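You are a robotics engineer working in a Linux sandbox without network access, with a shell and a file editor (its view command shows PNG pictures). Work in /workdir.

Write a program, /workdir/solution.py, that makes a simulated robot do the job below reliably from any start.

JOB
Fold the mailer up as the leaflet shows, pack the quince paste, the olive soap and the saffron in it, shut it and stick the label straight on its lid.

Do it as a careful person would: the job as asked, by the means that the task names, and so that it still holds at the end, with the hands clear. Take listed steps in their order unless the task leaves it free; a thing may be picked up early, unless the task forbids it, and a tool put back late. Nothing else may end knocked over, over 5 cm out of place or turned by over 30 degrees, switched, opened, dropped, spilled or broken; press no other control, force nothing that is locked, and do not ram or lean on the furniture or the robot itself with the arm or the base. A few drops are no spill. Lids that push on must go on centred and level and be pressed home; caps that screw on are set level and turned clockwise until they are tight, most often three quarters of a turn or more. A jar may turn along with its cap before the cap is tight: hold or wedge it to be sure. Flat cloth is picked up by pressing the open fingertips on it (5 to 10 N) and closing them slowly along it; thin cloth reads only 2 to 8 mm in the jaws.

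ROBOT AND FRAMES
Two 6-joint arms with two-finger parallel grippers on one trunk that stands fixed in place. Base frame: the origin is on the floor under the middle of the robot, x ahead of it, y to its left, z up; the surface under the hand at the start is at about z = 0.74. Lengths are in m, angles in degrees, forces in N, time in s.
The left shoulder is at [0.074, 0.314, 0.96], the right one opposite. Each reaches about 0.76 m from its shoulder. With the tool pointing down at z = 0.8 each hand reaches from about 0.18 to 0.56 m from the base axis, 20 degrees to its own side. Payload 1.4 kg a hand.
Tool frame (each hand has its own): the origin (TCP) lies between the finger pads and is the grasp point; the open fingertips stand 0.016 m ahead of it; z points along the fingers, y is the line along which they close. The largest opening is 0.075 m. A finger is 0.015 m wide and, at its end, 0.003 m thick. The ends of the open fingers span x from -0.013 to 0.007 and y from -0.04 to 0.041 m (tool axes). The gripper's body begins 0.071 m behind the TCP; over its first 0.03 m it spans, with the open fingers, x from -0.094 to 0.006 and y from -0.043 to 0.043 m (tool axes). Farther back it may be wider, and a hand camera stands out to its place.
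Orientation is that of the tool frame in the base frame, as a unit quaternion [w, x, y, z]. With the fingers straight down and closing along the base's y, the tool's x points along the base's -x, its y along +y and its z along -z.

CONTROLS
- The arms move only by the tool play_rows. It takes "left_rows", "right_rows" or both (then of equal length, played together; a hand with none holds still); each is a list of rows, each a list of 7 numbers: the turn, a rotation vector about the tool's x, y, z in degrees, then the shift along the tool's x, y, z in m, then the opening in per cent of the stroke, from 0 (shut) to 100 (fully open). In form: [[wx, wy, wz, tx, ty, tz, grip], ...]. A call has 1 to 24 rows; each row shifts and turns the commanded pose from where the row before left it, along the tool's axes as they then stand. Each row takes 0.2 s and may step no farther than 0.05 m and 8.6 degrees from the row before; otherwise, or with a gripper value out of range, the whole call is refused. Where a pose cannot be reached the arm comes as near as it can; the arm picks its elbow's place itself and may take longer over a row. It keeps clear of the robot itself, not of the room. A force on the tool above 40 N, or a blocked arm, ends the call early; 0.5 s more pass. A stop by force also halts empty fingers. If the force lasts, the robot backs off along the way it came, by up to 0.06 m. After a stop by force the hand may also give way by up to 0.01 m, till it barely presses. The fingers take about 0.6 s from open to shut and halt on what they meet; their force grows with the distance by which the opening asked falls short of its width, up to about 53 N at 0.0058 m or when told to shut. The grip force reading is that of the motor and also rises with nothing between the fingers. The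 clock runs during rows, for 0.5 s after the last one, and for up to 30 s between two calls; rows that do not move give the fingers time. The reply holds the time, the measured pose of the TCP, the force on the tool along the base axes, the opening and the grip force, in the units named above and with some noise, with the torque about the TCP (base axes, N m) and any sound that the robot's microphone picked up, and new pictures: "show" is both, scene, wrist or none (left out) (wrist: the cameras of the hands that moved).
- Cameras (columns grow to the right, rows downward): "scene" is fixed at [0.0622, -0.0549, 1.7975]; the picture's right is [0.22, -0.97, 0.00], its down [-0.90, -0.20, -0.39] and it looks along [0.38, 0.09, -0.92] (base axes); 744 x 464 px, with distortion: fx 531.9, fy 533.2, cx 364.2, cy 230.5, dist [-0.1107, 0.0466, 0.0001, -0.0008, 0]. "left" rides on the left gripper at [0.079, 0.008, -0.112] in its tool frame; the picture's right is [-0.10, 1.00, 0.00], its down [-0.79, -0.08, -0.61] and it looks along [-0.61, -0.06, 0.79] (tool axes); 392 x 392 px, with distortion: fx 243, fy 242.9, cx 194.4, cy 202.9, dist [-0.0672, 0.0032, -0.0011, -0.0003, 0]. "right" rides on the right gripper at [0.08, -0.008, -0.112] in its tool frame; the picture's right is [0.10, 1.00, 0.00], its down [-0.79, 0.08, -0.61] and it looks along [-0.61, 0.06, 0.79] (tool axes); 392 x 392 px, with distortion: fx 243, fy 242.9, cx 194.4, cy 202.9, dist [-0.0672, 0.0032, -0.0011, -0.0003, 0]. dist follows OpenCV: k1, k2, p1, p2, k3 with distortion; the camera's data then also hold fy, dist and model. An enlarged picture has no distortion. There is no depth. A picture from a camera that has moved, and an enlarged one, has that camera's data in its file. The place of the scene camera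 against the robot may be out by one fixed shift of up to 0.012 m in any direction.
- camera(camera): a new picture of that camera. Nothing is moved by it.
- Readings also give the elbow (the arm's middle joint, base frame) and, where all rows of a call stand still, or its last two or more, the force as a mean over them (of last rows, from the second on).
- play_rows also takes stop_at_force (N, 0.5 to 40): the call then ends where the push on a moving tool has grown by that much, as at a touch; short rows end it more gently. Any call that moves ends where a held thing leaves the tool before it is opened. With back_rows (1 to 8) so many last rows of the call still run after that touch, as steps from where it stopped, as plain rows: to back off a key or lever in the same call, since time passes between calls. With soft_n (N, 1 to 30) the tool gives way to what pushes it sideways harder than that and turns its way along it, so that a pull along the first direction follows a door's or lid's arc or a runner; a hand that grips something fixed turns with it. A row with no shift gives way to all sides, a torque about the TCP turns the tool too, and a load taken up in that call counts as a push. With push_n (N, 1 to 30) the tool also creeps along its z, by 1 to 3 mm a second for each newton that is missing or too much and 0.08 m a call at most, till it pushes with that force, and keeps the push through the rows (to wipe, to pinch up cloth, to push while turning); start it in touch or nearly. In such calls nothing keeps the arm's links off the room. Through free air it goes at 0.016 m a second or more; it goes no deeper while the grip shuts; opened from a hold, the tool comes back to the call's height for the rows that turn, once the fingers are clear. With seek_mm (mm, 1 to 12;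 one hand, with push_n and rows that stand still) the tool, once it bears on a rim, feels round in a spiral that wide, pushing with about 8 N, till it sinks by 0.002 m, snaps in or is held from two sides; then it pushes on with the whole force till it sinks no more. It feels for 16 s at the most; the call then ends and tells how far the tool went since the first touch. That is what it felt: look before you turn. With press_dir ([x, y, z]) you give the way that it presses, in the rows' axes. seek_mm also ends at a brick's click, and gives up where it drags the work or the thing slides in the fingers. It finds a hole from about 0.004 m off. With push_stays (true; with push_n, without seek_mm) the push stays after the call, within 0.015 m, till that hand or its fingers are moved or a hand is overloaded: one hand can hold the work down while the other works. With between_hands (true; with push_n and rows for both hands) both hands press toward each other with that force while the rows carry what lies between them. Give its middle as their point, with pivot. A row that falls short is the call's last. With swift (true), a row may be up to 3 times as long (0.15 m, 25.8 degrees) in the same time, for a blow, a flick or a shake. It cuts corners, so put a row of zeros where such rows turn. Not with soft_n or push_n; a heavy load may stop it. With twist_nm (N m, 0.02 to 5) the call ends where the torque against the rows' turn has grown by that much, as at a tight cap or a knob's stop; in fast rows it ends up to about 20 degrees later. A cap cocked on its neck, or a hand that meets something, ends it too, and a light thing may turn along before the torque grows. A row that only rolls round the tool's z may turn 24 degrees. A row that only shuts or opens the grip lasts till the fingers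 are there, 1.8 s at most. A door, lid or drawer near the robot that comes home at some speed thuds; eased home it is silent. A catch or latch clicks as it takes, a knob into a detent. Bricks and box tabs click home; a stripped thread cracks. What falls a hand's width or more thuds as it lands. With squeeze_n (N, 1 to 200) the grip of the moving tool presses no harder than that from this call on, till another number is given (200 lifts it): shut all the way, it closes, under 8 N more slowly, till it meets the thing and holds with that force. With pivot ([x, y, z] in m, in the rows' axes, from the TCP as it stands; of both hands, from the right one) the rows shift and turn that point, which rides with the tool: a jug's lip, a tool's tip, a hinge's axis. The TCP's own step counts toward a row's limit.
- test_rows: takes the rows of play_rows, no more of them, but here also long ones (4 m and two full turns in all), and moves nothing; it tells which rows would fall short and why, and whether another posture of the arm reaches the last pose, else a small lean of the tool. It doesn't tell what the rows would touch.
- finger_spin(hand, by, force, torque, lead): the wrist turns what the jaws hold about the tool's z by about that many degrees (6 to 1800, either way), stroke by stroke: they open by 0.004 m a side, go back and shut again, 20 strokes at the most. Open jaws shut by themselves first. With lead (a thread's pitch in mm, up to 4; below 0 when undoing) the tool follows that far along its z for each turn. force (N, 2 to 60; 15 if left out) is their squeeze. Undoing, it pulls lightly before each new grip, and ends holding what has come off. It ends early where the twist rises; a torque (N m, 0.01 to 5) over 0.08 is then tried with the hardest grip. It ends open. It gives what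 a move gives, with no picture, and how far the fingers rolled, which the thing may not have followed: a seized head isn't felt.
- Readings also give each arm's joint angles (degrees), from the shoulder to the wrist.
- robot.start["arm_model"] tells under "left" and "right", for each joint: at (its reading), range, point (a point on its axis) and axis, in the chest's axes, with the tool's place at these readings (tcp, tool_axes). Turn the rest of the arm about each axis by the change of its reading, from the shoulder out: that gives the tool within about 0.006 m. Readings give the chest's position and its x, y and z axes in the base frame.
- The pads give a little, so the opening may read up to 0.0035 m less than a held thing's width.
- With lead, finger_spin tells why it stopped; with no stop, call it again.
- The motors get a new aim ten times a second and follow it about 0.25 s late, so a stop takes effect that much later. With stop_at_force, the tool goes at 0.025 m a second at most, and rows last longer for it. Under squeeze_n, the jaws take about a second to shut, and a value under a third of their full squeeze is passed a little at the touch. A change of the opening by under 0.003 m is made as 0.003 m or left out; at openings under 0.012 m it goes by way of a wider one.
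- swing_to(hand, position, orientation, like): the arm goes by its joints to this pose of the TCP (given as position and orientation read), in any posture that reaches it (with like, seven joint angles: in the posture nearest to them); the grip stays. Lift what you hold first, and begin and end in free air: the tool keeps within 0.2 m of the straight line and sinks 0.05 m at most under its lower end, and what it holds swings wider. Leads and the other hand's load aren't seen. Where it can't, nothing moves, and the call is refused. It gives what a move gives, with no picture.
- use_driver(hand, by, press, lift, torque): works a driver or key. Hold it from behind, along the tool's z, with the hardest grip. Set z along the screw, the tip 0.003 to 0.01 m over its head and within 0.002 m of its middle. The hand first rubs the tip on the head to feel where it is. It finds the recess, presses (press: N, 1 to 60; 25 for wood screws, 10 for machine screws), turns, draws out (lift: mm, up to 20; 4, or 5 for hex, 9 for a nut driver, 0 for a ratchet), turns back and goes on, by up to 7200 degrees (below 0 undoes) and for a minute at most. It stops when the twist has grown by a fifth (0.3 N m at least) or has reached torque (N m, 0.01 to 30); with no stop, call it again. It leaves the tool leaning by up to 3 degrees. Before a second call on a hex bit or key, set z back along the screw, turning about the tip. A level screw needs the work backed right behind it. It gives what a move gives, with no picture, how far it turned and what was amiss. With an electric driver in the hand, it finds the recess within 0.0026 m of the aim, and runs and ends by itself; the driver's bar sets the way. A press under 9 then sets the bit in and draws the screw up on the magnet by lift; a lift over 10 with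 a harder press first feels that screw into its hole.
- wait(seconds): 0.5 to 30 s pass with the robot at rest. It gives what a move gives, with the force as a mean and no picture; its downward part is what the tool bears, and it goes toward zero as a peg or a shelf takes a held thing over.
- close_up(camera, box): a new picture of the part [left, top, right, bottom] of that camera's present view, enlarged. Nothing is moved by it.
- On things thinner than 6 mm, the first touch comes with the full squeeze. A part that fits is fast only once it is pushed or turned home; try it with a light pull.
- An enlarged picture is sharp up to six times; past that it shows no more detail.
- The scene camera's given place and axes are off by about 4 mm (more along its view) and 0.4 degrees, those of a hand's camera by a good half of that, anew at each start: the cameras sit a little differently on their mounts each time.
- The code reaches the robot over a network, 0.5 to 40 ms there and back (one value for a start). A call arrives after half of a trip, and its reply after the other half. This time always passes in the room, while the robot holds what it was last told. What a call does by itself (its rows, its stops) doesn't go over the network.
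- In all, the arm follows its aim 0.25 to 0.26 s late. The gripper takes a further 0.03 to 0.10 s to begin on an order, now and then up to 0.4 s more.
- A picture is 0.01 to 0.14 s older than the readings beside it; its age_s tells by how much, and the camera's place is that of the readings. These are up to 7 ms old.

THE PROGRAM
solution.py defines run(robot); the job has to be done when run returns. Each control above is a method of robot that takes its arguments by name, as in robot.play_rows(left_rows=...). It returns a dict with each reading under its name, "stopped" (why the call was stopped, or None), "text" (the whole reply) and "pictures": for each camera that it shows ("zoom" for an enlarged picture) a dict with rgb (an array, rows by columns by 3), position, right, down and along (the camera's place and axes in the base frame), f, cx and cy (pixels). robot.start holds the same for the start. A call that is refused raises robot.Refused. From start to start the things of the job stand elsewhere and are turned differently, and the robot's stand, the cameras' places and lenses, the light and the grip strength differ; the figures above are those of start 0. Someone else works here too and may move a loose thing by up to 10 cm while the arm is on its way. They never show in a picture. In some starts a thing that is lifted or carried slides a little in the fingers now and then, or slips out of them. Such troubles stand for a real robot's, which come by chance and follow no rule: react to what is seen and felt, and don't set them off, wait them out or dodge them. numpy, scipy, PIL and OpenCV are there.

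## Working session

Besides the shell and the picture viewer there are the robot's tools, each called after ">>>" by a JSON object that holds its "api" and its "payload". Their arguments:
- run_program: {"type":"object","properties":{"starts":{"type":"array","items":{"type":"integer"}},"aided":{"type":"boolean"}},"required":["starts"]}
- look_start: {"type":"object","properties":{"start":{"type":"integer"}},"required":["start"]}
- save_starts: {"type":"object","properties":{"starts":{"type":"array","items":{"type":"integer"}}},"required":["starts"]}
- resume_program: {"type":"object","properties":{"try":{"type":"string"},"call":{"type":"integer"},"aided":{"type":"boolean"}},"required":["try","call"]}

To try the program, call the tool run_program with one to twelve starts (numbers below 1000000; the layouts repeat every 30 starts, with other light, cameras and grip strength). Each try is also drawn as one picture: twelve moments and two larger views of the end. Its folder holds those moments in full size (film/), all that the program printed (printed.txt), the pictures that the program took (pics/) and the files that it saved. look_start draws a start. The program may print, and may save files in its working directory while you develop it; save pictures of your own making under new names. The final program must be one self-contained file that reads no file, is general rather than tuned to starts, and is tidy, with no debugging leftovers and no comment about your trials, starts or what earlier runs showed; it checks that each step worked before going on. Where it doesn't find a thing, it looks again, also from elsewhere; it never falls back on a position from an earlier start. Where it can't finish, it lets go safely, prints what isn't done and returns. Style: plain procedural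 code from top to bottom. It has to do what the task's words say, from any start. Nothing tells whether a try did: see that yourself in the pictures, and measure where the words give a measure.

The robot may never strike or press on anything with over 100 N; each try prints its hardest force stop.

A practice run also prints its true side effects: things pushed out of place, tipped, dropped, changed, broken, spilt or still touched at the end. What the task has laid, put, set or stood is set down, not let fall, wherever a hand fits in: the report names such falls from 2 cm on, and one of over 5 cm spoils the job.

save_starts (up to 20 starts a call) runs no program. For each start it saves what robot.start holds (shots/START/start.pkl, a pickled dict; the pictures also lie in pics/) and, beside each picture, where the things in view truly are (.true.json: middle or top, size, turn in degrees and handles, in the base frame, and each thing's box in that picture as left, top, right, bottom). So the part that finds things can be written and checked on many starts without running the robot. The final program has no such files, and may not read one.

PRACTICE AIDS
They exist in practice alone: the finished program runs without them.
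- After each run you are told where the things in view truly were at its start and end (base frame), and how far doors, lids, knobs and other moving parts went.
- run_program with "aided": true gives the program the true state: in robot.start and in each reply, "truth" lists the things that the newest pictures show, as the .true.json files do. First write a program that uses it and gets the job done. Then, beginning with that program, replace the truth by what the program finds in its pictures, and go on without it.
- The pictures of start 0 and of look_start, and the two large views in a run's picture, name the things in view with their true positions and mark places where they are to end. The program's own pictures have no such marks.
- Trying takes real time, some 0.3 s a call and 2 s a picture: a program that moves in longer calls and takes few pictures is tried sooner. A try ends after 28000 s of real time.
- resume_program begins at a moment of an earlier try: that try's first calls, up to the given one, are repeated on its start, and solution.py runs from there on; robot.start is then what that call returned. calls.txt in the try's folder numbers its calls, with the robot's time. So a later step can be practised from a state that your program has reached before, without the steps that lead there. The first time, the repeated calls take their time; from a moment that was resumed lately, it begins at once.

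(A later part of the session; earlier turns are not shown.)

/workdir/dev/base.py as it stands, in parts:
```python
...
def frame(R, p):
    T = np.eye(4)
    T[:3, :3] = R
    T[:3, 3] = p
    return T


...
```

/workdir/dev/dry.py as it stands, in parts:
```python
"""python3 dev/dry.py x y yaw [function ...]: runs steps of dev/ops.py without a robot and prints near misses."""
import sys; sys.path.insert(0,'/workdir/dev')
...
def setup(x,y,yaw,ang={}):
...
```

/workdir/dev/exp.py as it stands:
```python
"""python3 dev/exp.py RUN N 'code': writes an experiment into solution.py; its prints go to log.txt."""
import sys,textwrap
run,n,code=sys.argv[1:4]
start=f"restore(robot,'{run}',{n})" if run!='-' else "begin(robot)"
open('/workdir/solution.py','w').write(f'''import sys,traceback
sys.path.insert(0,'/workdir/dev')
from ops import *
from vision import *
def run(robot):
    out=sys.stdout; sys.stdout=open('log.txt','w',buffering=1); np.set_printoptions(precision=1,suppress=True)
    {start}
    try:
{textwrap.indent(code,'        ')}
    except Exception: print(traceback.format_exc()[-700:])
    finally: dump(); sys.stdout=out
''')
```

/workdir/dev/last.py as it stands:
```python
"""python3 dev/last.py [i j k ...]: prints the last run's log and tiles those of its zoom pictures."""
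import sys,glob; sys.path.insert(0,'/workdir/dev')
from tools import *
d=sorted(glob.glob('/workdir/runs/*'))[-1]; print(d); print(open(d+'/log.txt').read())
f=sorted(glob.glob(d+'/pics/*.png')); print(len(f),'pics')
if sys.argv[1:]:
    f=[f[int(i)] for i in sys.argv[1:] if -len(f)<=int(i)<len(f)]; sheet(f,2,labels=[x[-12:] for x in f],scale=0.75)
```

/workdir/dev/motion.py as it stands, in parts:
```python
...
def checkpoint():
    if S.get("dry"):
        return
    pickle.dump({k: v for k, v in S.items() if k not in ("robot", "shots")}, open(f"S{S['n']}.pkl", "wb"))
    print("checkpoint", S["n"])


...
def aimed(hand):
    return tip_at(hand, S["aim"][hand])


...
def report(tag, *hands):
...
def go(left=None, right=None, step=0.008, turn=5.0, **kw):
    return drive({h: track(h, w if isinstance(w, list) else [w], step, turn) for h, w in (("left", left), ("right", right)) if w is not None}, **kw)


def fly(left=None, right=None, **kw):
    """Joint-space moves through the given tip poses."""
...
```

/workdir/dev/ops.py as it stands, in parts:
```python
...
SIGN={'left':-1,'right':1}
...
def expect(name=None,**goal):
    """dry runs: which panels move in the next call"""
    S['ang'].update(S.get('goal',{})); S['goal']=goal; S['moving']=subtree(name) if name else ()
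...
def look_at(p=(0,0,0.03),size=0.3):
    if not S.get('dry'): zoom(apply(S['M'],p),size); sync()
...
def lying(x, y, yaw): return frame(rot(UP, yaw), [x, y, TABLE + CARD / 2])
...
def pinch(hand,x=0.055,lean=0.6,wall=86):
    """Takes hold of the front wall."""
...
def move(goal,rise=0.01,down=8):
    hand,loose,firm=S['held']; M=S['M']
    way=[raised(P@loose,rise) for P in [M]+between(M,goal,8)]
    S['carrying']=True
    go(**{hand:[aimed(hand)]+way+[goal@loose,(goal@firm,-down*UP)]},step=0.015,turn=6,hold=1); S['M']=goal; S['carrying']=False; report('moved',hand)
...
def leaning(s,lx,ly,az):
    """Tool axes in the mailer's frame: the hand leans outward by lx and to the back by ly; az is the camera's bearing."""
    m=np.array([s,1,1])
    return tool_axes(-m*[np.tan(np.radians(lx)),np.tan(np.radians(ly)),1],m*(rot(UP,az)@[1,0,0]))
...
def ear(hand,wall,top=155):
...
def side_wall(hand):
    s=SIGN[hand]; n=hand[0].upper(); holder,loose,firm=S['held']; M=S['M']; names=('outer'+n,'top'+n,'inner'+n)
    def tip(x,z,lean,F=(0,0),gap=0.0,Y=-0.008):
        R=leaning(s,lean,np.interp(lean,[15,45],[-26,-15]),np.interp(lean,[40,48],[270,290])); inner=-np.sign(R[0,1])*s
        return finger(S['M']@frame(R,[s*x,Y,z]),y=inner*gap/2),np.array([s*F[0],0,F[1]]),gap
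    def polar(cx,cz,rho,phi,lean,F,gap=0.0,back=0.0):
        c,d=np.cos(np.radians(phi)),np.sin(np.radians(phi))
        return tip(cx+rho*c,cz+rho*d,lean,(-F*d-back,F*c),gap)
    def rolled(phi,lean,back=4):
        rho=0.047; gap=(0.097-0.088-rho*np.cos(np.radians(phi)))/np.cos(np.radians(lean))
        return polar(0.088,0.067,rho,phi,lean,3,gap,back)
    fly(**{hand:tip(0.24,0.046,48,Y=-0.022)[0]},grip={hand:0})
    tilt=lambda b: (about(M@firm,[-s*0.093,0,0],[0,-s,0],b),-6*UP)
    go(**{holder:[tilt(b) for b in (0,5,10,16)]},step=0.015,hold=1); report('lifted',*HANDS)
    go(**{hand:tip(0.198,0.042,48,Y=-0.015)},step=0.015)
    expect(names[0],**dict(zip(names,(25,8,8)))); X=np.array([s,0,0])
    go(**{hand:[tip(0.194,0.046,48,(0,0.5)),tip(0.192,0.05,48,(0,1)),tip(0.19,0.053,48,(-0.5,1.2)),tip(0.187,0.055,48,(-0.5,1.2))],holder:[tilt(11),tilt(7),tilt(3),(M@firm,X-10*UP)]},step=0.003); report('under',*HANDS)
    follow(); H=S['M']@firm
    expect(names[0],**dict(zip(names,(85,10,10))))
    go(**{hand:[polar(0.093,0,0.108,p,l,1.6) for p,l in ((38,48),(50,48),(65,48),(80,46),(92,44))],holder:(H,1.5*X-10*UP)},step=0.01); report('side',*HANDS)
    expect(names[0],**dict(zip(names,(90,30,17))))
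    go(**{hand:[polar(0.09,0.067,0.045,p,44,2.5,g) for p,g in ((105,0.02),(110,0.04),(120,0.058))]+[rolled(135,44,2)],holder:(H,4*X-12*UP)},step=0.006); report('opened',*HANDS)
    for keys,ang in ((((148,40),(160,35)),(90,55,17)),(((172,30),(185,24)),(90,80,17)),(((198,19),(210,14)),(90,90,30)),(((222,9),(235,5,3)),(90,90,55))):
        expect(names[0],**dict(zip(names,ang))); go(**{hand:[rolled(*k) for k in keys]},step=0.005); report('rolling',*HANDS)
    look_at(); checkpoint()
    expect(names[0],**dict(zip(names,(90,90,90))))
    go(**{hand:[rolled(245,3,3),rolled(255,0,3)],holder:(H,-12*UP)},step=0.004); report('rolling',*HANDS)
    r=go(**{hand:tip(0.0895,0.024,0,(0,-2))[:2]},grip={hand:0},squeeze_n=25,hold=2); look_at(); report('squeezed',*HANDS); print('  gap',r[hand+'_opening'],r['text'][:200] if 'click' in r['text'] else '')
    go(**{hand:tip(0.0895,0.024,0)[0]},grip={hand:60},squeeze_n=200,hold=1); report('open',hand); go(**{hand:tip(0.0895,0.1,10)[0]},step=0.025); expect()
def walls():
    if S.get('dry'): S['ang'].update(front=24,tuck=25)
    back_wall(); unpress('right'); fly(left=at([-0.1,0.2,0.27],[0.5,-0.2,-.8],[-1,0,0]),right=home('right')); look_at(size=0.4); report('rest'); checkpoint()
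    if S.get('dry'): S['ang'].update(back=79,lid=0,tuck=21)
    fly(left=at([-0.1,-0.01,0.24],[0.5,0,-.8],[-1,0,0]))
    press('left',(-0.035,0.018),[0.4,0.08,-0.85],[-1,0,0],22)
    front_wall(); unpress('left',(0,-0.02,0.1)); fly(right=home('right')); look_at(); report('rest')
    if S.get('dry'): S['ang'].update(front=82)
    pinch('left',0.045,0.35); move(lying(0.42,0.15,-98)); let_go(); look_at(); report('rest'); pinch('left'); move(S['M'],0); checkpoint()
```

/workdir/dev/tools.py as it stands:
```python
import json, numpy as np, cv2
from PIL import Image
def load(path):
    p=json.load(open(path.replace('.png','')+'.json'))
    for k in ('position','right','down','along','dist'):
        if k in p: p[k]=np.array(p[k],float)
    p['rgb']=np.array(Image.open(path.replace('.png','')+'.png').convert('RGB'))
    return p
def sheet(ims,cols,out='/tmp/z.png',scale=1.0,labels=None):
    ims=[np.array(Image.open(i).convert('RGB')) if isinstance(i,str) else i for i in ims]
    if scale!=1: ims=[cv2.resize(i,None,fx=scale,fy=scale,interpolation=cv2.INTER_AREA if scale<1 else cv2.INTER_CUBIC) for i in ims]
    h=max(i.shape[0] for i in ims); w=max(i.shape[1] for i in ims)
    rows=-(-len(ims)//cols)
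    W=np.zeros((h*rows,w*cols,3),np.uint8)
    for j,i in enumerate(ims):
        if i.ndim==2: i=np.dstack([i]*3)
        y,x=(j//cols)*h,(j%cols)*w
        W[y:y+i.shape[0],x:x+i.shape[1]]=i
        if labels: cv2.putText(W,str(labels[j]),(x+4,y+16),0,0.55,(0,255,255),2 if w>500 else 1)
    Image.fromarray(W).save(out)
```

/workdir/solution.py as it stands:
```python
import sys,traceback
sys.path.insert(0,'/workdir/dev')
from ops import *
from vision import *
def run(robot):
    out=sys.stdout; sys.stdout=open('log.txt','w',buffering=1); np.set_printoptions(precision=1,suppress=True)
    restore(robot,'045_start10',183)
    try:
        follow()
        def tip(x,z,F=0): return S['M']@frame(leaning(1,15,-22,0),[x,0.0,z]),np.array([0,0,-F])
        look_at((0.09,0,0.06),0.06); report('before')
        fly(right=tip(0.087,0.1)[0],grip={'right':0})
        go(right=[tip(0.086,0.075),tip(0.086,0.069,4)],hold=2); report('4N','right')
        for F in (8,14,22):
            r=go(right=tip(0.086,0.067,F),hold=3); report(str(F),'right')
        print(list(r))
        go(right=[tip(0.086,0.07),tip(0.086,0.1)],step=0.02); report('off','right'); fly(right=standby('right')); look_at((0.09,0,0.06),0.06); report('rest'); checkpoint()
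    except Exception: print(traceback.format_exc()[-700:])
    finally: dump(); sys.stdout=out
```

View /tmp/z.png

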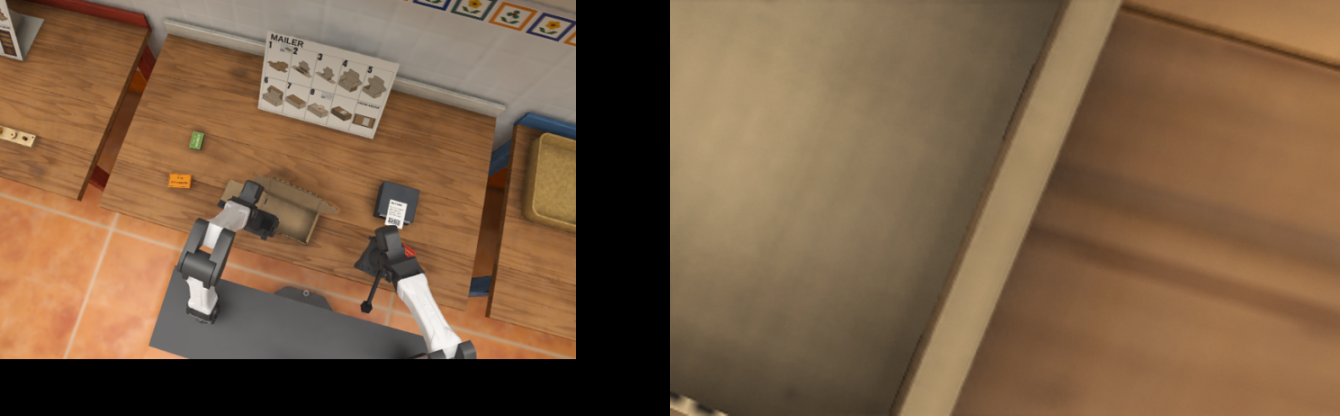

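```bash
cd /workdir && python3 - <<'E'
s=open('dev/ops.py').read()
a=s.index("    look_at(); checkpoint()\n    expect(names[0],**dict(zip(names,(90,90,90))))")
b=s.index("def walls():")
new='''    look_at(); checkpoint()
    expect(names[0],**dict(zip(names,(90,72,107))))
    shut=lambda x,z,F: tip(x,z,0,(0,-F))[:2]
    go(**{hand:[shut(0.085,0.03,3)],holder:(H,-12*UP)},grip={hand:0},squeeze_n=5,hold=3); report('5N',*HANDS)
    go(**{hand:shut(0.089,0.022,8)},step=0.004,hold=2); report('5N down',hand)
    go(**{hand:shut(0.089,0.022,8)},squeeze_n=12,hold=2); report('12N',hand)
    r=go(**{hand:shut(0.089,0.016,16)},hold=2); report('12N down',hand); print('  gap',r[hand+'_opening'])
    go(**{hand:tip(0.089,0.016,0)[0]},grip={hand:50},squeeze_n=200,hold=1); go(**{hand:tip(0.089,0.09,0)[0]},step=0.025); expect()
    top=lambda z,F=0: (S['M']@frame(leaning(s,15,-22,0),[s*0.086,0,z]),-F*UP)
    fly(**{hand:top(0.1)[0]},grip={hand:0})
    r=go(**{hand:[top(0.075),top(0.069,4),top(0.067,8),top(0.067,14),top(0.067,18)]},hold=3); report('pressed',hand)
    go(**{hand:[top(0.07),top(0.1)]},step=0.02); expect(names[0],**dict(zip(names,(90,80,100)))); expect()
'''
open('dev/ops.py','w').write(s[:a]+new+s[b:])
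E
cat > /tmp/d2.py <<'E'
import sys; sys.path.insert(0,'/workdir/dev')
from dry import *
from ops import *
import io,contextlib
for x,y,yaw in eval(sys.argv[1]):
  print('=====',x,y,yaw)
  setup(x,y,yaw,dict(front=87,back=91,tuck=20,lid=-12,fearR=90,fearL=-34,bearL=-40,bearR=90,outerR=90,topR=80,innerR=100))
  f=io.StringIO()
  try:
    with contextlib.redirect_stdout(f):
      pinch('right',0.045); move(lying(x,y,yaw),0)
      ear('left','back'); ear('left','front'); side_wall('left')
  except ValueError as e: print(e)
  L=f.getvalue().splitlines()
  print('\n'.join(l+'  '+next((m for m in L[i:] if m.startswith('--')),'') for i,l in enumerate(L) if 'rows]' in l))
E
python3 /tmp/d2.py "[(0.42,0.04,-80),(0.42,0.02,-68)]"
```

```text
===== 0.42 0.04 -80
   [5 rows] r.cam/feeder:8  -- moved
   [2 rows] r.cam/feeder:8  -- moved
   [9 rows] r.cam/feeder:8  -- bearL
   [4 rows] r.cam/feeder:8  -- bearL
   [10 rows] r.cam/feeder:8  -- bearL
   [10 rows] r.cam/feeder:8  -- bearL
   [11 rows] r.cam/feeder:8 l.body/wingL:4  -- bearL
   [9 rows] l.body/wingL:4 r.cam/feeder:8  -- fearL
   [2 rows] r.cam/feeder:8  -- fearL
   [10 rows] r.cam/feeder:8 l.cam/plate:10  -- fearL
   [4 rows] r.cam/feeder:8  -- fearL
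   [9 rows] r.cam/feeder:8  -- fearL
   [9 rows] r.cam/feeder:8  -- fearL
   [10 rows] r.cam/feeder:8 ARMS.body/body:21  -- fearL
   [8 rows] r.cam/feeder:8 ARMS.body/body:21  -- lifted
   [3 rows] r.cam/feeder:8  -- lifted
   [7 rows] r.cam/feeder:8  -- lifted
   [7 rows] r.cam/feeder:-14 r.tip1/front:-3 r.stick/feeder:7  -- lifted
   [3 rows] r.tip1/front:-3 r.stick/feeder:7 r.cam/feeder:-14  -- under
   [10 rows] r.tip1/front:-2 r.stick/feeder:9 r.cam/feeder:-12 l.tip1/innerL:-4 l.tip-1/innerL:-2  -- under
   [14 rows] r.cam/feeder:8  -- side
   [8 rows] r.cam/feeder:8  -- opened
   [5 rows] r.cam/feeder:8  -- rolling
   [4 rows] r.cam/feeder:8  -- rolling
   [4 rows] r.cam/feeder:8  -- rolling
   [4 rows] r.cam/feeder:8  -- rolling
   [5 rows] r.cam/feeder:8 l.tip1/fearL:-2 l.tip1/topL:-3 l.tip1/innerL:-3 l.fin1/outerL:-3 l.fin1/topL:-6 l.fin1/innerL:-3  -- 5N
   [5 rows] l.tip1/fearL:-4 l.fin1/fearL:-4 r.cam/feeder:8 l.tip1/outerL:-4 l.fin1/outerL:-6 l.fin1/topL:-6 l.tip-1/innerL:-4 l.fin-1/topL:-4 l.fin-1/innerL:-4  -- 5N down
   [3 rows] l.tip1/fearL:-4 l.fin1/fearL:-4 r.cam/feeder:8 l.tip1/outerL:-4 l.fin1/outerL:-6 l.fin1/topL:-6 l.tip-1/innerL:-4 l.fin-1/topL:-4 l.fin-1/innerL:-4  -- 12N
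   [4 rows] l.tip1/fearL:-4 l.fin1/fearL:-4 r.cam/feeder:8 l.tip1/outerL:-4 l.fin1/outerL:-6 l.fin1/topL:-6 l.tip-1/innerL:-4 l.fin-1/topL:-4 l.fin-1/innerL:-4  -- 12N down
   [4 rows] r.cam/feeder:8  -- pressed
   [3 rows] r.cam/feeder:8  -- pressed
   [13 rows] r.cam/feeder:8 ARMS.body/body:20  -- pressed
   [11 rows] r.cam/feeder:8 ARMS.body/body:21  -- pressed
   [5 rows] r.cam/feeder:8 ARMS.body/body:21  
===== 0.42 0.02 -68
   [5 rows] r.cam/feeder:6  -- moved
   [2 rows] r.cam/feeder:6  -- moved
   [9 rows] r.cam/feeder:6  -- bearL
   [4 rows] r.cam/feeder:6  -- bearL
   [10 rows] r.cam/feeder:6  -- bearL
   [10 rows] r.cam/feeder:6  -- bearL
   [11 rows] r.cam/feeder:6 l.body/wingL:4  -- bearL
   [9 rows] l.body/wingL:4 r.cam/feeder:6  -- fearL
   [2 rows] r.cam/feeder:6 l.cam/plate:9  -- fearL
   [10 rows] l.cam/plate:-19 r.cam/feeder:6 l.stick/plate:-2  -- fearL
   [4 rows] l.stick/plate:5 l.cam/plate:-15 r.cam/feeder:6  -- fearL
   [9 rows] l.stick/plate:19 l.cam/plate:-6 r.cam/feeder:6  -- fearL
   [9 rows] l.cam/plate:12 r.cam/feeder:6  -- fearL
   [10 rows] r.cam/feeder:6 ARMS.body/body:21  -- fearL
   [8 rows] r.cam/feeder:6 ARMS.body/body:21  -- lifted
   [3 rows] r.cam/feeder:6  -- lifted
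   [7 rows] r.cam/feeder:6 l.cam/plate:-17 l.stick/plate:3  -- lifted
   [7 rows] l.stick/plate:3 l.cam/plate:-17 r.cam/feeder:-14 r.tip1/front:-3 r.stick/feeder:6  -- lifted
   [3 rows] l.stick/plate:11 l.cam/plate:-10 r.tip1/front:-3 r.stick/feeder:6 r.cam/feeder:-14  -- under
   [10 rows] l.cam/plate:7 r.tip1/front:-2 r.stick/feeder:8 r.cam/feeder:-12 l.tip1/innerL:-4 l.tip-1/innerL:-2  -- under
   [14 rows] l.cam/plate:17 r.cam/feeder:6  -- side
   [8 rows] r.cam/feeder:6  -- opened
   [5 rows] r.cam/feeder:6  -- rolling
   [4 rows] r.cam/feeder:6  -- rolling
   [4 rows] r.cam/feeder:6  -- rolling
   [4 rows] r.cam/feeder:6  -- rolling
   [5 rows] r.cam/feeder:6 l.tip1/fearL:-2 l.tip1/topL:-3 l.tip1/innerL:-3 l.fin1/outerL:-3 l.fin1/topL:-6 l.fin1/innerL:-3  -- 5N
   [5 rows] l.tip1/fearL:-4 l.fin1/fearL:-4 r.cam/feeder:6 l.tip1/outerL:-4 l.fin1/outerL:-6 l.fin1/topL:-6 l.tip-1/innerL:-4 l.fin-1/topL:-4 l.fin-1/innerL:-4  -- 5N down
   [3 rows] l.tip1/fearL:-4 l.fin1/fearL:-4 r.cam/feeder:6 l.tip1/outerL:-4 l.fin1/outerL:-6 l.fin1/topL:-6 l.tip-1/innerL:-4 l.fin-1/topL:-4 l.fin-1/innerL:-4  -- 12N
   [4 rows] l.tip1/fearL:-4 l.fin1/fearL:-4 r.cam/feeder:6 l.tip1/outerL:-4 l.fin1/outerL:-6 l.fin1/topL:-6 l.tip-1/innerL:-4 l.fin-1/topL:-4 l.fin-1/innerL:-4  -- 12N down
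   [4 rows] r.cam/feeder:6  -- pressed
   [3 rows] r.cam/feeder:6  -- pressed
   [13 rows] r.cam/feeder:6 ARMS.body/body:20  -- pressed
   [11 rows] r.cam/feeder:6 ARMS.body/body:21  -- pressed
   [5 rows] r.cam/feeder:6 ARMS.body/body:21  
```

```bash
cd /workdir && sed -i "s/  print('\\\\n'.join(l+.*/  import re\n  W={}\n  for i,l in enumerate(L):\n    if 'rows]' in l:\n      tag=next((m for m in L[i:] if m.startswith('--')),'')[3:]\n      for w in l.split(']')[1].split():\n        if 'tip' in w or 'fin' in w: continue\n        a,d=w.split(':')\n        if '(J' in d: W[(w,tag)]=0\n        else: W[(a,tag)]=min(W.get((a,tag),99),int(d))\n  print(' '.join(f'{a}@{t}:{d}' for (a,t),d in W.items()))/" /tmp/d2.py && cat /tmp/d2.py | tail -15 && python3 /tmp/d2.py "[(0.42,0.08,-80),(0.43,0.09,-78),(0.43,0.10,-74),(0.42,0.10,-85)]"
```

```text
      pinch('right',0.045); move(lying(x,y,yaw),0)
      ear('left','back'); ear('left','front'); side_wall('left')
  except ValueError as e: print(e)
  L=f.getvalue().splitlines()
  import re
  W={}
  for i,l in enumerate(L):
    if 'rows]' in l:
      tag=next((m for m in L[i:] if m.startswith('--')),'')[3:]
      for w in l.split(']')[1].split():
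        if 'tip' in w or 'fin' in w: continue
        a,d=w.split(':')
        if '(J' in d: W[(w,tag)]=0
        else: W[(a,tag)]=min(W.get((a,tag),99),int(d))
  print(' '.join(f'{a}@{t}:{d}' for (a,t),d in W.items()))
===== 0.42 0.08 -80
l.body/wingL@bearL:4 l.body/wingL@fearL:4 l.cam/plate@fearL:10 ARMS.body/body@fearL:21 ARMS.body/body@lifted:21 r.cam/feeder@lifted:-3 r.cam/feeder@under:-3 ARMS.body/body@pressed:20 ARMS.body/body@:21
===== 0.43 0.09 -78
l.body/wingL@bearL:4 l.body/wingL@fearL:4 l.cam/plate@fearL:13 ARMS.body/body@fearL:21 ARMS.body/body@lifted:21 r.cam/feeder@lifted:-3 r.cam/feeder@under:-3 ARMS.body/body@pressed:20 ARMS.body/body@:21
===== 0.43 0.1 -74
l.body/wingL@bearL:4 l.body/wingL@fearL:4 l.cam/plate@fearL:0 ARMS.body/body@fearL:21 ARMS.body/body@lifted:21 r.cam/feeder@lifted:-10 r.stick/feeder@lifted:7 r.stick/feeder@under:7 r.cam/feeder@under:-10 ARMS.body/body@pressed:20 ARMS.body/body@:21
===== 0.42 0.1 -85
l.body/wingL@bearL:4 l.body/wingL@fearL:4 ARMS.body/body@fearL:21 ARMS.body/body@lifted:21 r.cam/feeder@lifted:14 r.cam/feeder@under:14 ARMS.body/body@pressed:20 ARMS.body/body@:21
```

```bash
cd /workdir && python3 /tmp/d2.py "[(0.42,0.11,-86)]"
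python3 dev/exp.py 046_start10 192 "
S['ang']['front']=86; follow(); let_go(); fly(left=standby('left'))
pinch('right',0.045); move(lying(0.42,0.11,-86)); look_at(); follow(); report('moved'); checkpoint()
ear('left','back'); follow(); ear('left','front'); follow(); look_at(); report('ears'); checkpoint()
upright('left'); side_wall('left'); fly(left=standby('left')); look_at(); report('done'); checkpoint()"
```

```text
===== 0.42 0.11 -86
l.body/wingL@bearL:4 l.body/wingL@fearL:4 ARMS.body/body@fearL:21 ARMS.body/body@lifted:21 ARMS.body/body@pressed:20 ARMS.body/body@:21
```

>>> {"api": "resume_program", "payload": {"try": "046_start10", "call": 192, "aided": true}}

```text
start 10: the program ran to its end; ended at 450 s after 53 calls; force stops 0; side effects: parcel front is still touched; parcel right inner is still touched; picture: runs/047_start10/film.png
truly, at the start (base frame, m): mailer middle [0.517, 0.128, 0.741], turned 13.0 degrees; quince paste middle [0.433, 0.536, 0.749], turned 103.0 degrees; mailer inside top [0.516, 0.132, 0.743], turned 13.0 degrees; olive soap middle [0.586, 0.528, 0.749], turned -175.0 degrees; saffron middle [0.407, -0.254, 0.748], turned -112.0 degrees; label middle [0.505, -0.18, 0.815], turned -90.0 degrees; mailer left inner wall middle [0.325, 0.085, 0.741], turned to 0.0 degrees (shut 90.0, open 0.0); mailer left wall top middle [0.359, 0.092, 0.741], turned to 0.0 degrees (shut 90.0, open 0.0); mailer left lid wing middle [0.376, 0.272, 0.741], turned to 0.0 degrees (shut 90.0, open 0.0); mailer left front ear middle [0.425, 0.02, 0.741], turned to -0.0 degrees (shut 90.0, open 0.0); mailer left back ear middle [0.387, 0.186, 0.741], turned to 0.0 degrees (shut 90.0, open 0.0); mailer left outer wall middle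 [0.394, 0.1, 0.741], turned to -0.0 degrees (shut 90.0, open 0.0); mailer lid middle [0.479, 0.295, 0.741], turned to -0.0 degrees (shut 90.0, open 0.0); mailer tuck flap middle [0.462, 0.374, 0.741], turned to -0.0 degrees (shut 90.0, open 0.0); mailer back wall middle [0.498, 0.212, 0.741], turned to -0.0 degrees (shut 90.0, open 0.0); mailer front wall middle [0.536, 0.044, 0.741], turned to 0.0 degrees (shut 90.0, open 0.0)
truly, at the end (base frame, m): mailer middle [0.395, 0.101, 0.742], turned -86.0 degrees; mailer inside top [0.399, 0.101, 0.744], turned -86.0 degrees; olive soap middle [0.586, 0.528, 0.749], turned -175.0 degrees; saffron middle [0.407, -0.254, 0.748], turned -112.0 degrees; label middle [0.505, -0.18, 0.815], turned -90.0 degrees; mailer right inner wall middle [0.4, 0.015, 0.776], turned to 99.7 degrees (shut 90.0, open 0.0); mailer front wall middle [0.34, 0.098, 0.774], turned to 88.7 degrees (shut 90.0, open 0.0); mailer right outer wall middle [0.4, 0.008, 0.775], turned to 89.7 degrees (shut 90.0, open 0.0); mailer right wall top middle [0.4, 0.011, 0.808], turned to 79.6 degrees (shut 90.0, open 0.0); mailer right back ear middle [0.429, 0.013, 0.773], turned to 89.5 degrees (shut 90.0, open 0.0); mailer back wall middle [0.447, 0.105, 0.775], turned to 91.1 degrees (shut 90.0, open 0.0); mailer right lid wing middle [0.462, -0.001, 0.859], turned to 1.1 degrees (shut 90.0, open 0.0); mailer left inner wall middle [0.385, 0.233, 0.82], turned to 26.9 degrees (shut 90.0, open 0.0); mailer left front ear middle [0.358, 0.189, 0.773], turned to 88.9 degrees (shut 90.0, open 0.0); mailer lid middle [0.456, 0.105, 0.859], turned to -12.2 degrees (shut 90.0, open 0.0); mailer left wall top middle [0.385, 0.244, 0.787], turned to 45.0 degrees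 (shut 90.0, open 0.0)
truly, parts that move: mailer left inner wall turns from 90 (shut) to 0 (open) degrees: 0 at the start, 0 to 63.6 on the way, 26.9 at the end; mailer left wall top turns from 90 (shut) to 0 (open) degrees: 0 at the start, 0 to 98.4 on the way, 45 at the end; mailer left lid wing turns from 90 (shut) to 0 (open) degrees: 0 at the start, -5.9 to 10.1 on the way, 1.3 at the end; mailer left front ear turns from 90 (shut) to 0 (open) degrees: -0 at the start, -34.2 to 157.4 on the way, 88.9 at the end; mailer left back ear turns from 90 (shut) to 0 (open) degrees: 0 at the start, -39.8 to 164.3 on the way, 89.2 at the end; mailer left outer wall turns from 90 (shut) to 0 (open) degrees: -0 at the start, -0 to 90.5 on the way, 33.4 at the end; mailer lid turns from 90 (shut) to 0 (open) degrees: -0 at the start, -13 to -0 on the way, -12.2 at the end; mailer tuck flap turns from 90 (shut) to 0 (open) degrees: -0 at the start, -0 to 19.4 on the way, 19.4 at the end
```

```bash
cd /workdir && python3 dev/last.py
```

```text
/workdir/runs/047_start10
  follow err [-0.1  0.3] -0.1
  gap 0.0021
200 moved |r p[50, -59, 35] e[5, -3, -1] F[-1, 0, 11] |M [402, 108, 743] -86 t2 back:91 bearR:90 fearL:-34 fearR:90 front:88 innerR:100 lid:-13 outerR:90 topR:80
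  follow err [1.4 4.2] -0.2
201 moved |M [402, 108, 743] -86 t2 back:91 bearR:90 fearL:-34 fearR:90 front:88 innerR:100 lid:-13 outerR:90 topR:80
checkpoint 201
204 bearL |l p[-128, 54, 17] e[4, -5, -1] F[-1, 7, -3] |r p[45, -57, 35] e[5, -3, -1] F[-1, 1, 12] |M [402, 108, 743] -86 t2 bearL:12 bearR:90 fearR:90 front:88 innerR:100 outerR:90 topR:80
205 bearL |l p[-100, 12, 18] e[8, -4, 1] F[-2, 3, -3] |r p[45, -57, 35] e[5, -3, -1] F[-1, 0, 11] |M [402, 108, 743] -86 t2 bearL:88 bearR:90 fearL:-34 fearR:90 front:88 innerR:100 outerR:90 topR:80
206 bearL |l p[-53, 36, 20] e[2, 6, 3] F[-3, -4, 3] |r p[45, -55, 36] e[5, -1, 0] F[-2, 2, 10] |M [403, 107, 742] -87 t0 back:89 bearL:164 bearR:90 fearR:90 front:87 innerR:100 outerR:90 topR:80 wingL:-6
208 held |l p[-53, 38, 20] e[2, 6, 2] F[-1, -4, 2] |M [403, 107, 742] -87 t0 back:89 bearL:164 bearR:90 fearR:90 front:87 innerR:100 outerR:90 topR:80 wingL:-6
  follow err [0.9 4.8] 0.3
213 fearL |l p[-124, -63, 32] e[4, 5, 0] F[2, -4, -1] |r p[45, -57, 36] e[5, -1, 0] F[0, -1, 11] |M [403, 107, 742] -87 t0 bearR:90 fearL:21 fearR:90 front:87 innerR:100 outerR:90 topR:80
214 fearL |l p[-100, -23, 36] e[8, 0, 1] F[-2, -4, 2] |r p[45, -57, 36] e[5, -1, 0] F[-1, -1, 12] |M [404, 107, 742] -87 t0 bearL:92 bearR:90 fearL:88 fearR:90 front:87 innerR:100 outerR:90 topR:80
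215 fearL |l p[-58, -38, 34] e[2, -6, -1] F[-1, 5, -2] |r p[45, -57, 36] e[5, -1, 0] F[0, 0, 12] |M [404, 107, 742] -87 t0 back:89 bearL:92 bearR:90 fearL:157 fearR:90 front:87 innerR:100 outerR:90 topR:80
217 held |l p[-56, -34, 34] e[2, -6, -1] F[-1, 5, -1] |M [403, 107, 742] -87 t1 back:89 bearL:92 bearR:90 fearL:157 fearR:90 front:87 innerR:100 outerR:90 topR:80
  follow err [0.9 4.8] 0.3
220 ears |M [403, 107, 742] -87 t0 bearR:90 fearL:89 fearR:90 front:87 innerR:100 outerR:90 topR:80
checkpoint 220
222 upright |l p[-124, 53, 127] e[1, 7, 2] F[-1, 5, 0] |M [403, 107, 745] -87 t4 back:91 bearL:92 bearR:90 fearR:90 front:90 innerR:100 lid:-6 outerR:90 topR:80 wingL:10
223 left it |l p[-159, 94, 139] e[2, 0, 0] F[3, -6, 0] |M [403, 107, 745] -87 t4 back:91 bearR:90 fearR:90 front:90 innerR:100 lid:-11 outerR:90 topR:80
225 lifted |l p[-238, -21, 46] e[2, 1, 0] F[-2, 2, -1] |r p[60, -54, 47] e[3, 2, -1] F[-3, 3, 4] |M [402, 99, 771] -87 t16 back:91 bearR:90 fearR:90 front:90 innerR:100 outerR:90 topR:80
227 under |l p[-186, -7, 56] e[1, 1, 1] F[-4, 4, -3] |r p[48, -55, 36] e[3, 2, 0] F[4, -2, 11] |M [403, 102, 746] -88 t5 bearR:90 fearL:89 fearR:90 front:90 innerL:8 innerR:100 outerL:28 outerR:90 topL:9 topR:80
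  follow err [-1.2  2.1] 0.4
228 side |l p[-84, -8, 110] e[5, 0, 2] F[-1, 4, -1] |r p[46, -55, 37] e[1, 1, 1] F[-3, 2, 9] |M [403, 102, 745] -88 t3 fearL:90 fearR:90 front:88 innerL:6 innerR:100 outerL:90 outerR:90 topL:8 topR:80
229 opened |l p[-73, -6, 81] e[4, -2, 1] F[-7, 4, 4] |r p[45, -57, 36] e[0, 0, 0] F[3, 0, 14] |M [403, 102, 744] -88 t3 bearL:92 fearL:93 fearR:90 front:88 innerL:14 innerR:100 outerL:90 outerR:90 topL:40 topR:80
230 rolling |l p[-68, -3, 69] e[3, 5, 4] F[-6, 6, 2] |r p[45, -57, 36] e[0, 0, 0] F[4, -2, 14] |M [403, 102, 742] -88 t0 bearL:93 fearL:92 fearR:90 front:86 innerL:12 innerR:100 outerL:90 outerR:90 topL:57 topR:80
231 rolling |l p[-67, -3, 54] e[2, 5, 4] F[-3, 4, 1] |r p[45, -57, 36] e[0, 0, 0] F[4, -2, 15] |M [404, 102, 742] -88 t0 bearL:93 fearL:92 fearR:90 front:86 innerL:12 innerR:100 outerL:90 outerR:90 topL:80 topR:80
232 rolling |l p[-69, -3, 42] e[3, 5, 4] F[-2, 1, 2] |r p[45, -57, 36] e[0, 0, 0] F[3, 0, 15] |M [404, 102, 742] -88 t0 bearL:93 fearL:91 fearR:90 front:86 innerL:18 innerR:100 outerL:90 outerR:90 topL:98 topR:80
233 rolling |l p[-76, -4, 28] e[3, 4, 1] F[-4, -2, 3] |r p[45, -57, 35] e[0, -1, -1] F[3, -1, 15] |M [404, 102, 742] -88 t0 bearL:92 fearL:90 fearR:90 front:86 innerL:48 innerR:100 outerL:90 outerR:90 topL:98 topR:80
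checkpoint 234
235 5N |l p[-83, -10, 25] e[2, -2, -5] F[0, -1, 1] |r p[53, -57, 23] e[9, -2, -13] F[-2, 2, 11] |M [399, 102, 742] -88 t0 bearL:92 fearL:90 fearR:90 front:86 innerL:62 innerR:100 outerL:90 outerR:90 topL:98 topR:80
236 5N down |l p[-84, -9, 25] e[5, -1, 3] F[1, 0, 13] |M [399, 102, 741] -88 t0 bearL:92 fearL:90 fearR:90 front:86 innerL:62 innerR:100 outerL:90 outerR:90 topL:98 topR:80
237 12N |l p[-84, -9, 24] e[5, -1, 2] F[0, 0, 14] |M [399, 101, 741] -88 t0 bearL:91 fearL:89 fearR:90 front:86 innerL:63 innerR:100 outerL:90 outerR:90 topL:98 topR:80
238 12N down |l p[-85, -10, 20] e[4, -2, 4] F[0, -2, 23] |M [399, 101, 741] -88 t0 bearL:91 fearL:89 fearR:90 front:86 innerL:64 innerR:100 outerL:89 outerR:90 topL:98 topR:80
  gap 0.0247
242 pressed |l p[-92, -19, 50] e[-6, -19, -17] F[0, 2, 15] |M [394, 102, 741] -86 t0 bearL:89 fearL:89 fearR:90 front:90 innerL:34 innerR:100 outerL:33 outerR:90 topL:54 topR:80
245 done |M [395, 101, 742] -86 t1 back:91 bearR:90 fearL:89 fearR:90 front:89 innerL:27 innerR:100 outerR:90 topR:80
checkpoint 245

7 pics
```

```bash
cd /workdir && grep -A14 "upright" runs/044_start10/log.txt | cut -c1-260 | tail -16; python3 dev/last.py 4 5 6 >/dev/null; python3 - <<'E'
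import pickle,sys
sys.path.insert(0,'/workdir/dev')
L=pickle.load(open('/workdir/runs/047_start10/log.pkl','rb'))
for e in L:
    if 229<=e['n']<=240: print(e['n'],{h:round(g,4) for h,g in e['gap'].items()})
E
```

```text
161 upright |r p[129, 50, 129] e[2, 9, 6] F[0, 5, 0] |M [406, 149, 744] -98 t3 back:92 bearL:-40 bearR:89 fearL:-34 fearR:88 front:89 wingR:10
162 left it |r p[164, 88, 140] e[2, 0, 0] F[-2, 6, 0] |M [406, 149, 742] -98 t0 back:92 bearL:-40 fearL:-34 fearR:88 front:86 lid:-11
163 rest |M [406, 149, 742] -98 t0 back:92 bearL:-40 fearL:-34 fearR:88 front:86 lid:-11
checkpoint 163
165 lifted |l p[-65, -53, 48] e[2, 4, 3] F[2, -1, 9] |r p[241, -22, 46] e[1, 0, 0] F[-2, 2, -3] |M [409, 153, 768] -99 t13 back:92 bearL:-40 fearL:-38 front:86 outerL:9 topL:2
167 under |l p[-56, -55, 34] e[-1, 2, -2] F[-7, 1, 13] |r p[190, -9, 57] e[3, 0, 2] F[3, -1, -3] |M [409, 153, 741] -98 t0 back:92 bearR:89 fearL:-34 fearR:88 front:86 innerR:10 outerR:25 topR:10
  follow err [ 2.8 -0.1] 0.2
168 side |l p[-54, -56, 34] e[1, 1, -2] F[-4, -4, 10] |r p[87, -8, 110] e[-2, 0, 2] F[3, 1, 0] |M [409, 153, 742] -97 t0 bearR:89 fearL:-34 fearR:89 front:86 innerR:6 outerR:88 topR:7
169 opened |l p[-54, -56, 34] e[1, 1, -2] F[-8, 2, 15] |r p[73, -5, 82] e[-3, -1, 1] F[7, -3, 2] |M [409, 153, 742] -97 t0 bearR:90 fearL:-34 fearR:90 front:86 innerR:14 lid:-12 outerR:90 topR:35
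170 rolling |l p[-54, -56, 34] e[1, 1, -2] F[-8, 1, 15] |r p[66, -8, 73] e[-5, 0, 8] F[8, -2, 4] |M [409, 153, 742] -97 t0 bearR:90 fearL:-34 fearR:90 front:86 innerR:13 lid:-12 outerR:90 topR:52
171 rolling |l p[-55, -57, 34] e[0, 0, -2] F[-8, 1, 15] |r p[64, -8, 56] e[-5, 0, 6] F[5, -2, 3] |M [409, 153, 742] -97 t0 back:92 bearR:90 fearL:-34 fearR:90 front:86 innerR:25 outerR:90 topR:67
172 rolling |l p[-55, -57, 34] e[0, 0, -2] F[-7, 1, 17] |r p[67, -7, 42] e[-5, 1, 4] F[7, -3, 2] |M [409, 153, 742] -97 t0 back:91 bearR:90 fearL:-34 fearR:90 front:86 innerR:51 outerR:90 topR:68
173 rolling |l p[-54, -57, 34] e[1, 0, -2] F[-7, 1, 15] |r p[75, -7, 30] e[-4, 1, 3] F[5, -2, 3] |M [409, 153, 742] -97 t0 back:91 bearR:89 fearL:-34 fearR:89 front:86 innerR:75 outerR:88 topR:75
checkpoint 174
175 rolling |l p[-52, -56, 34] e[1, 0, -2] F[0, 0, 14] |r p[83, -8, 24] e[-3, 0, 3] F[5, -3, 3] |M [409, 153, 742] -97 t0 back:91 bearR:89 fearL:-34 fearR:89 front:86 innerR:85 outerR:89 topR:82
229 {'left': 0.0577, 'right': 0.0021}
230 {'left': 0.0655, 'right': 0.0021}
231 {'left': 0.0598, 'right': 0.0021}
232 {'left': 0.0507, 'right': 0.0021}
233 {'left': 0.0343, 'right': 0.0021}
235 {'left': 0.0242, 'right': 0.0029}
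236 {'left': 0.0242, 'right': 0.0029}
237 {'left': 0.0239, 'right': 0.0029}
238 {'left': 0.0247, 'right': 0.0029}
239 {'left': 0.0377, 'right': 0.0029}
240 {'left': 0.0377, 'right': 0.0029}
```

View /tmp/z.png

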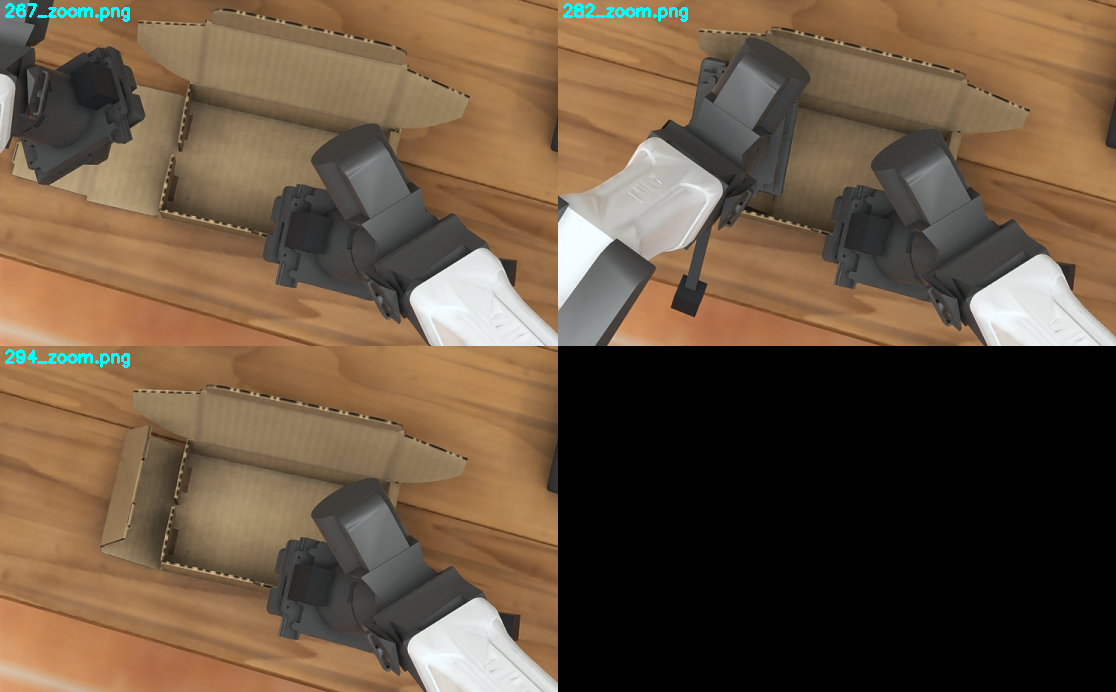

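```bash
cd /workdir && python3 - <<'E'
s=open('dev/ops.py').read()
a=s.index("    look_at(); checkpoint()\n    expect(names[0],**dict(zip(names,(90,72,107))))")
b=s.index("def walls():")
new='''    look_at(); checkpoint(); latch(hand)
def latch(hand):
    s=SIGN[hand]; n=hand[0].upper(); holder,loose,firm=S['held']; names=('outer'+n,'top'+n,'inner'+n); H=aimed(holder)
    def shut(x,z,F,gap): return S['M']@frame(leaning(s,0,-26,270),[s*x,-0.008,z]),-F*UP,gap
    expect(names[0],**dict(zip(names,(90,72,107))))
    go(**{hand:[shut(0.079,0.016,1,0.032)],holder:(H,-12*UP)},step=0.004,hold=1); report('low',*HANDS)
    r=go(**{hand:[shut(0.0895,0.017,-1,0.0)]},step=0.0025,hold=3); report('squeezed',*HANDS); print('  gap',r[hand+'_opening'],r[hand+'_grasp_force'])
    for F in (14,26):
        r=go(**{hand:shut(0.0895,0.016,F,0.0)},hold=2); report('down',hand)
    go(**{hand:shut(0.0895,0.016,4,0.0)}); go(**{hand:shut(0.0895,0.016,0,0.0)[:2]},grip={hand:40},hold=1); report('open',hand); go(**{hand:shut(0.089,0.09,0,0)[0]},step=0.025); expect()
    top=lambda z,F=0: (S['M']@frame(leaning(s,15,-22,0),[s*0.087,0,z]),-F*UP)
    fly(**{hand:top(0.1)[0]},grip={hand:0})
    r=go(**{hand:[top(0.075),top(0.069,4),top(0.067,8),top(0.067,14),top(0.067,18)]},hold=3); report('pressed',hand)
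    go(**{hand:[top(0.07),top(0.1)]},step=0.02); expect(names[0],**dict(zip(names,(90,80,100)))); expect()
'''
open('dev/ops.py','w').write(s[:a]+new+s[b:])
E
python3 dev/exp.py 047_start10 234 "
latch('left'); fly(left=standby('left')); look_at(); report('done'); checkpoint()"
```

```text
(no output)
```

>>> {"api": "resume_program", "payload": {"try": "047_start10", "call": 234, "aided": true}}

```text
start 10: the program ran to its end; ended at 453 s after 12 calls; force stops 0; side effects: parcel front is still touched; picture: runs/048_start10/film.png
truly, at the start (base frame, m): mailer middle [0.517, 0.128, 0.741], turned 13.0 degrees; quince paste middle [0.433, 0.536, 0.749], turned 103.0 degrees; mailer inside top [0.516, 0.132, 0.743], turned 13.0 degrees; olive soap middle [0.586, 0.528, 0.749], turned -175.0 degrees; saffron middle [0.407, -0.254, 0.748], turned -112.0 degrees; label middle [0.505, -0.18, 0.815], turned -90.0 degrees; mailer left inner wall middle [0.325, 0.085, 0.741], turned to 0.0 degrees (shut 90.0, open 0.0); mailer left wall top middle [0.359, 0.092, 0.741], turned to 0.0 degrees (shut 90.0, open 0.0); mailer left lid wing middle [0.376, 0.272, 0.741], turned to 0.0 degrees (shut 90.0, open 0.0); mailer left front ear middle [0.425, 0.02, 0.741], turned to -0.0 degrees (shut 90.0, open 0.0); mailer left back ear middle [0.387, 0.186, 0.741], turned to 0.0 degrees (shut 90.0, open 0.0); mailer left outer wall middle [0.394, 0.1, 0.741], turned to -0.0 degrees (shut 90.0, open 0.0); mailer lid middle [0.479, 0.295, 0.741], turned to -0.0 degrees (shut 90.0, open 0.0); mailer tuck flap middle [0.462, 0.374, 0.741], turned to -0.0 degrees (shut 90.0, open 0.0); mailer back wall middle [0.498, 0.212, 0.741], turned to -0.0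 degrees (shut 90.0, open 0.0); mailer front wall middle [0.536, 0.044, 0.741], turned to 0.0 degrees (shut 90.0, open 0.0)
truly, at the end (base frame, m): mailer middle [0.403, 0.102, 0.743], turned -88.0 degrees; mailer inside top [0.407, 0.102, 0.744], turned -88.0 degrees; olive soap middle [0.586, 0.528, 0.749], turned -175.0 degrees; saffron middle [0.407, -0.254, 0.748], turned -112.0 degrees; label middle [0.505, -0.18, 0.815], turned -90.0 degrees; mailer right front ear middle [0.374, 0.011, 0.774], turned to 89.5 degrees (shut 90.0, open 0.0); mailer front wall middle [0.347, 0.1, 0.774], turned to 87.0 degrees (shut 90.0, open 0.0); mailer right inner wall middle [0.405, 0.016, 0.777], turned to 99.7 degrees (shut 90.0, open 0.0); mailer right wall top middle [0.405, 0.012, 0.808], turned to 79.6 degrees (shut 90.0, open 0.0); mailer right outer wall middle [0.405, 0.009, 0.775], turned to 89.7 degrees (shut 90.0, open 0.0); mailer right back ear middle [0.435, 0.013, 0.774], turned to 89.5 degrees (shut 90.0, open 0.0); mailer back wall middle [0.456, 0.104, 0.776], turned to 91.1 degrees (shut 90.0, open 0.0); mailer right lid wing middle [0.467, -0.002, 0.86], turned to 1.1 degrees (shut 90.0, open 0.0); mailer lid middle [0.464, 0.104, 0.86], turned to -12.7 degrees (shut 90.0, open 0.0); mailer left front ear middle [0.368, 0.191, 0.774], turned to 88.9 degrees (shut 90.0, open 0.0); mailer left wall top middle [0.398, 0.238, 0.794], turned to 55.9 degrees (shut 90.0, open 0.0)
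truly, parts that move: mailer left inner wall turns from 90 (shut) to 0 (open) degrees: 0 at the start, 0 to 79 on the way, 42.7 at the end; mailer left wall top turns from 90 (shut) to 0 (open) degrees: 0 at the start, 0 to 98.4 on the way, 55.9 at the end; mailer left lid wing turns from 90 (shut) to 0 (open) degrees: 0 at the start, -5.9 to 10.1 on the way, 1.3 at the end; mailer left front ear turns from 90 (shut) to 0 (open) degrees: -0 at the start, -34.2 to 157.4 on the way, 88.9 at the end; mailer left back ear turns from 90 (shut) to 0 (open) degrees: 0 at the start, -39.8 to 164.3 on the way, 91.2 at the end; mailer left outer wall turns from 90 (shut) to 0 (open) degrees: -0 at the start, -0 to 90.5 on the way, 46.8 at the end; mailer lid turns from 90 (shut) to 0 (open) degrees: -0 at the start, -13 to -0 on the way, -12.7 at the end; mailer tuck flap turns from 90 (shut) to 0 (open) degrees: -0 at the start, -0 to 19.4 on the way, 19.4 at the end
```

```bash
cd /workdir && python3 dev/last.py
```

```text
/workdir/runs/048_start10
235 low |l p[-79, -4, 17] e[0, 4, 1] F[0, 0, 1] |r p[47, -53, 36] e[3, 2, 0] F[-2, -1, 14] |M [404, 102, 742] -88 t0 bearL:92 fearL:90 fearR:90 front:86 innerL:58 innerR:100 outerL:90 outerR:90 topL:98 topR:80
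236 squeezed |l p[-85, -5, 19] e[5, 3, 2] F[1, 0, -2] |r p[47, -53, 36] e[2, 2, 0] F[-1, -1, 14] |M [404, 102, 743] -88 t2 bearL:90 fearL:89 fearR:90 front:88 innerL:74 innerR:100 outerL:89 outerR:90 topL:90 topR:80
  gap 0.0234 3.7
237 down |l p[-84, -5, 16] e[5, 3, 0] F[2, 2, 14] |M [404, 102, 741] -88 t0 bearL:90 fearL:89 fearR:90 front:86 innerL:74 innerR:100 outerL:89 outerR:90 topL:90 topR:80
238 down |l p[-85, -11, 4] e[4, -3, -12] F[3, 5, 12] |M [403, 102, 741] -88 t0 bearL:89 fearL:89 fearR:90 front:86 innerL:78 innerR:100 outerL:89 outerR:90 topL:87 topR:80
240 open |l p[-82, -3, 19] e[7, 5, 3] F[-1, -2, -1] |M [403, 102, 746] -88 t5 bearL:89 fearL:89 fearR:90 front:90 innerL:72 innerR:100 outerL:89 outerR:90 topL:87 topR:80
243 pressed |l p[-88, 2, 66] e[-1, 2, -1] F[-1, 0, 20] |M [403, 102, 741] -88 t0 bearL:91 fearL:96 fearR:90 front:86 innerL:55 innerR:100 outerL:47 outerR:90 topL:65 topR:80
246 done |M [403, 102, 743] -88 t1 back:91 bearR:90 fearL:89 fearR:90 front:87 innerR:100 lid:-13 outerR:90 topR:80
checkpoint 246

2 pics
```

```bash
cd /workdir && sed -i "s/r=go(\*\*{hand:\[shut(0.0895,0.017,-1,0.0)\]},step=0.0025,hold=3)/r=go(**{hand:[shut(0.0895,0.017,-1,0.0)]},step=0.0025,hold=3,squeeze_n=200)/" dev/ops.py && grep -n "squeeze_n" runs/045_start10/solution.py | cut -c1-200
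```

```text
11:        go(right=tip(0.085,0.03,3),left=(H,-12*UP),grip={'right':0},squeeze_n=5,hold=3); report('5N','right')
13:        r=go(right=tip(0.089,0.022,8),squeeze_n=12,hold=3); report('12N','right'); print(r['right_opening'],r['right_grasp_force'])
15:        r=go(right=[tip(0.089,0.014,24),tip(0.089,0.012,24)],squeeze_n=22,step=0.003,hold=3); report('22N down','right'); print(r['right_opening'],r['right_grasp_force'],r['text'][:150])
16:        r=go(right=tip(0.089,0.02,0),grip={'right':50},squeeze_n=200,hold=2); report('open','right')
```

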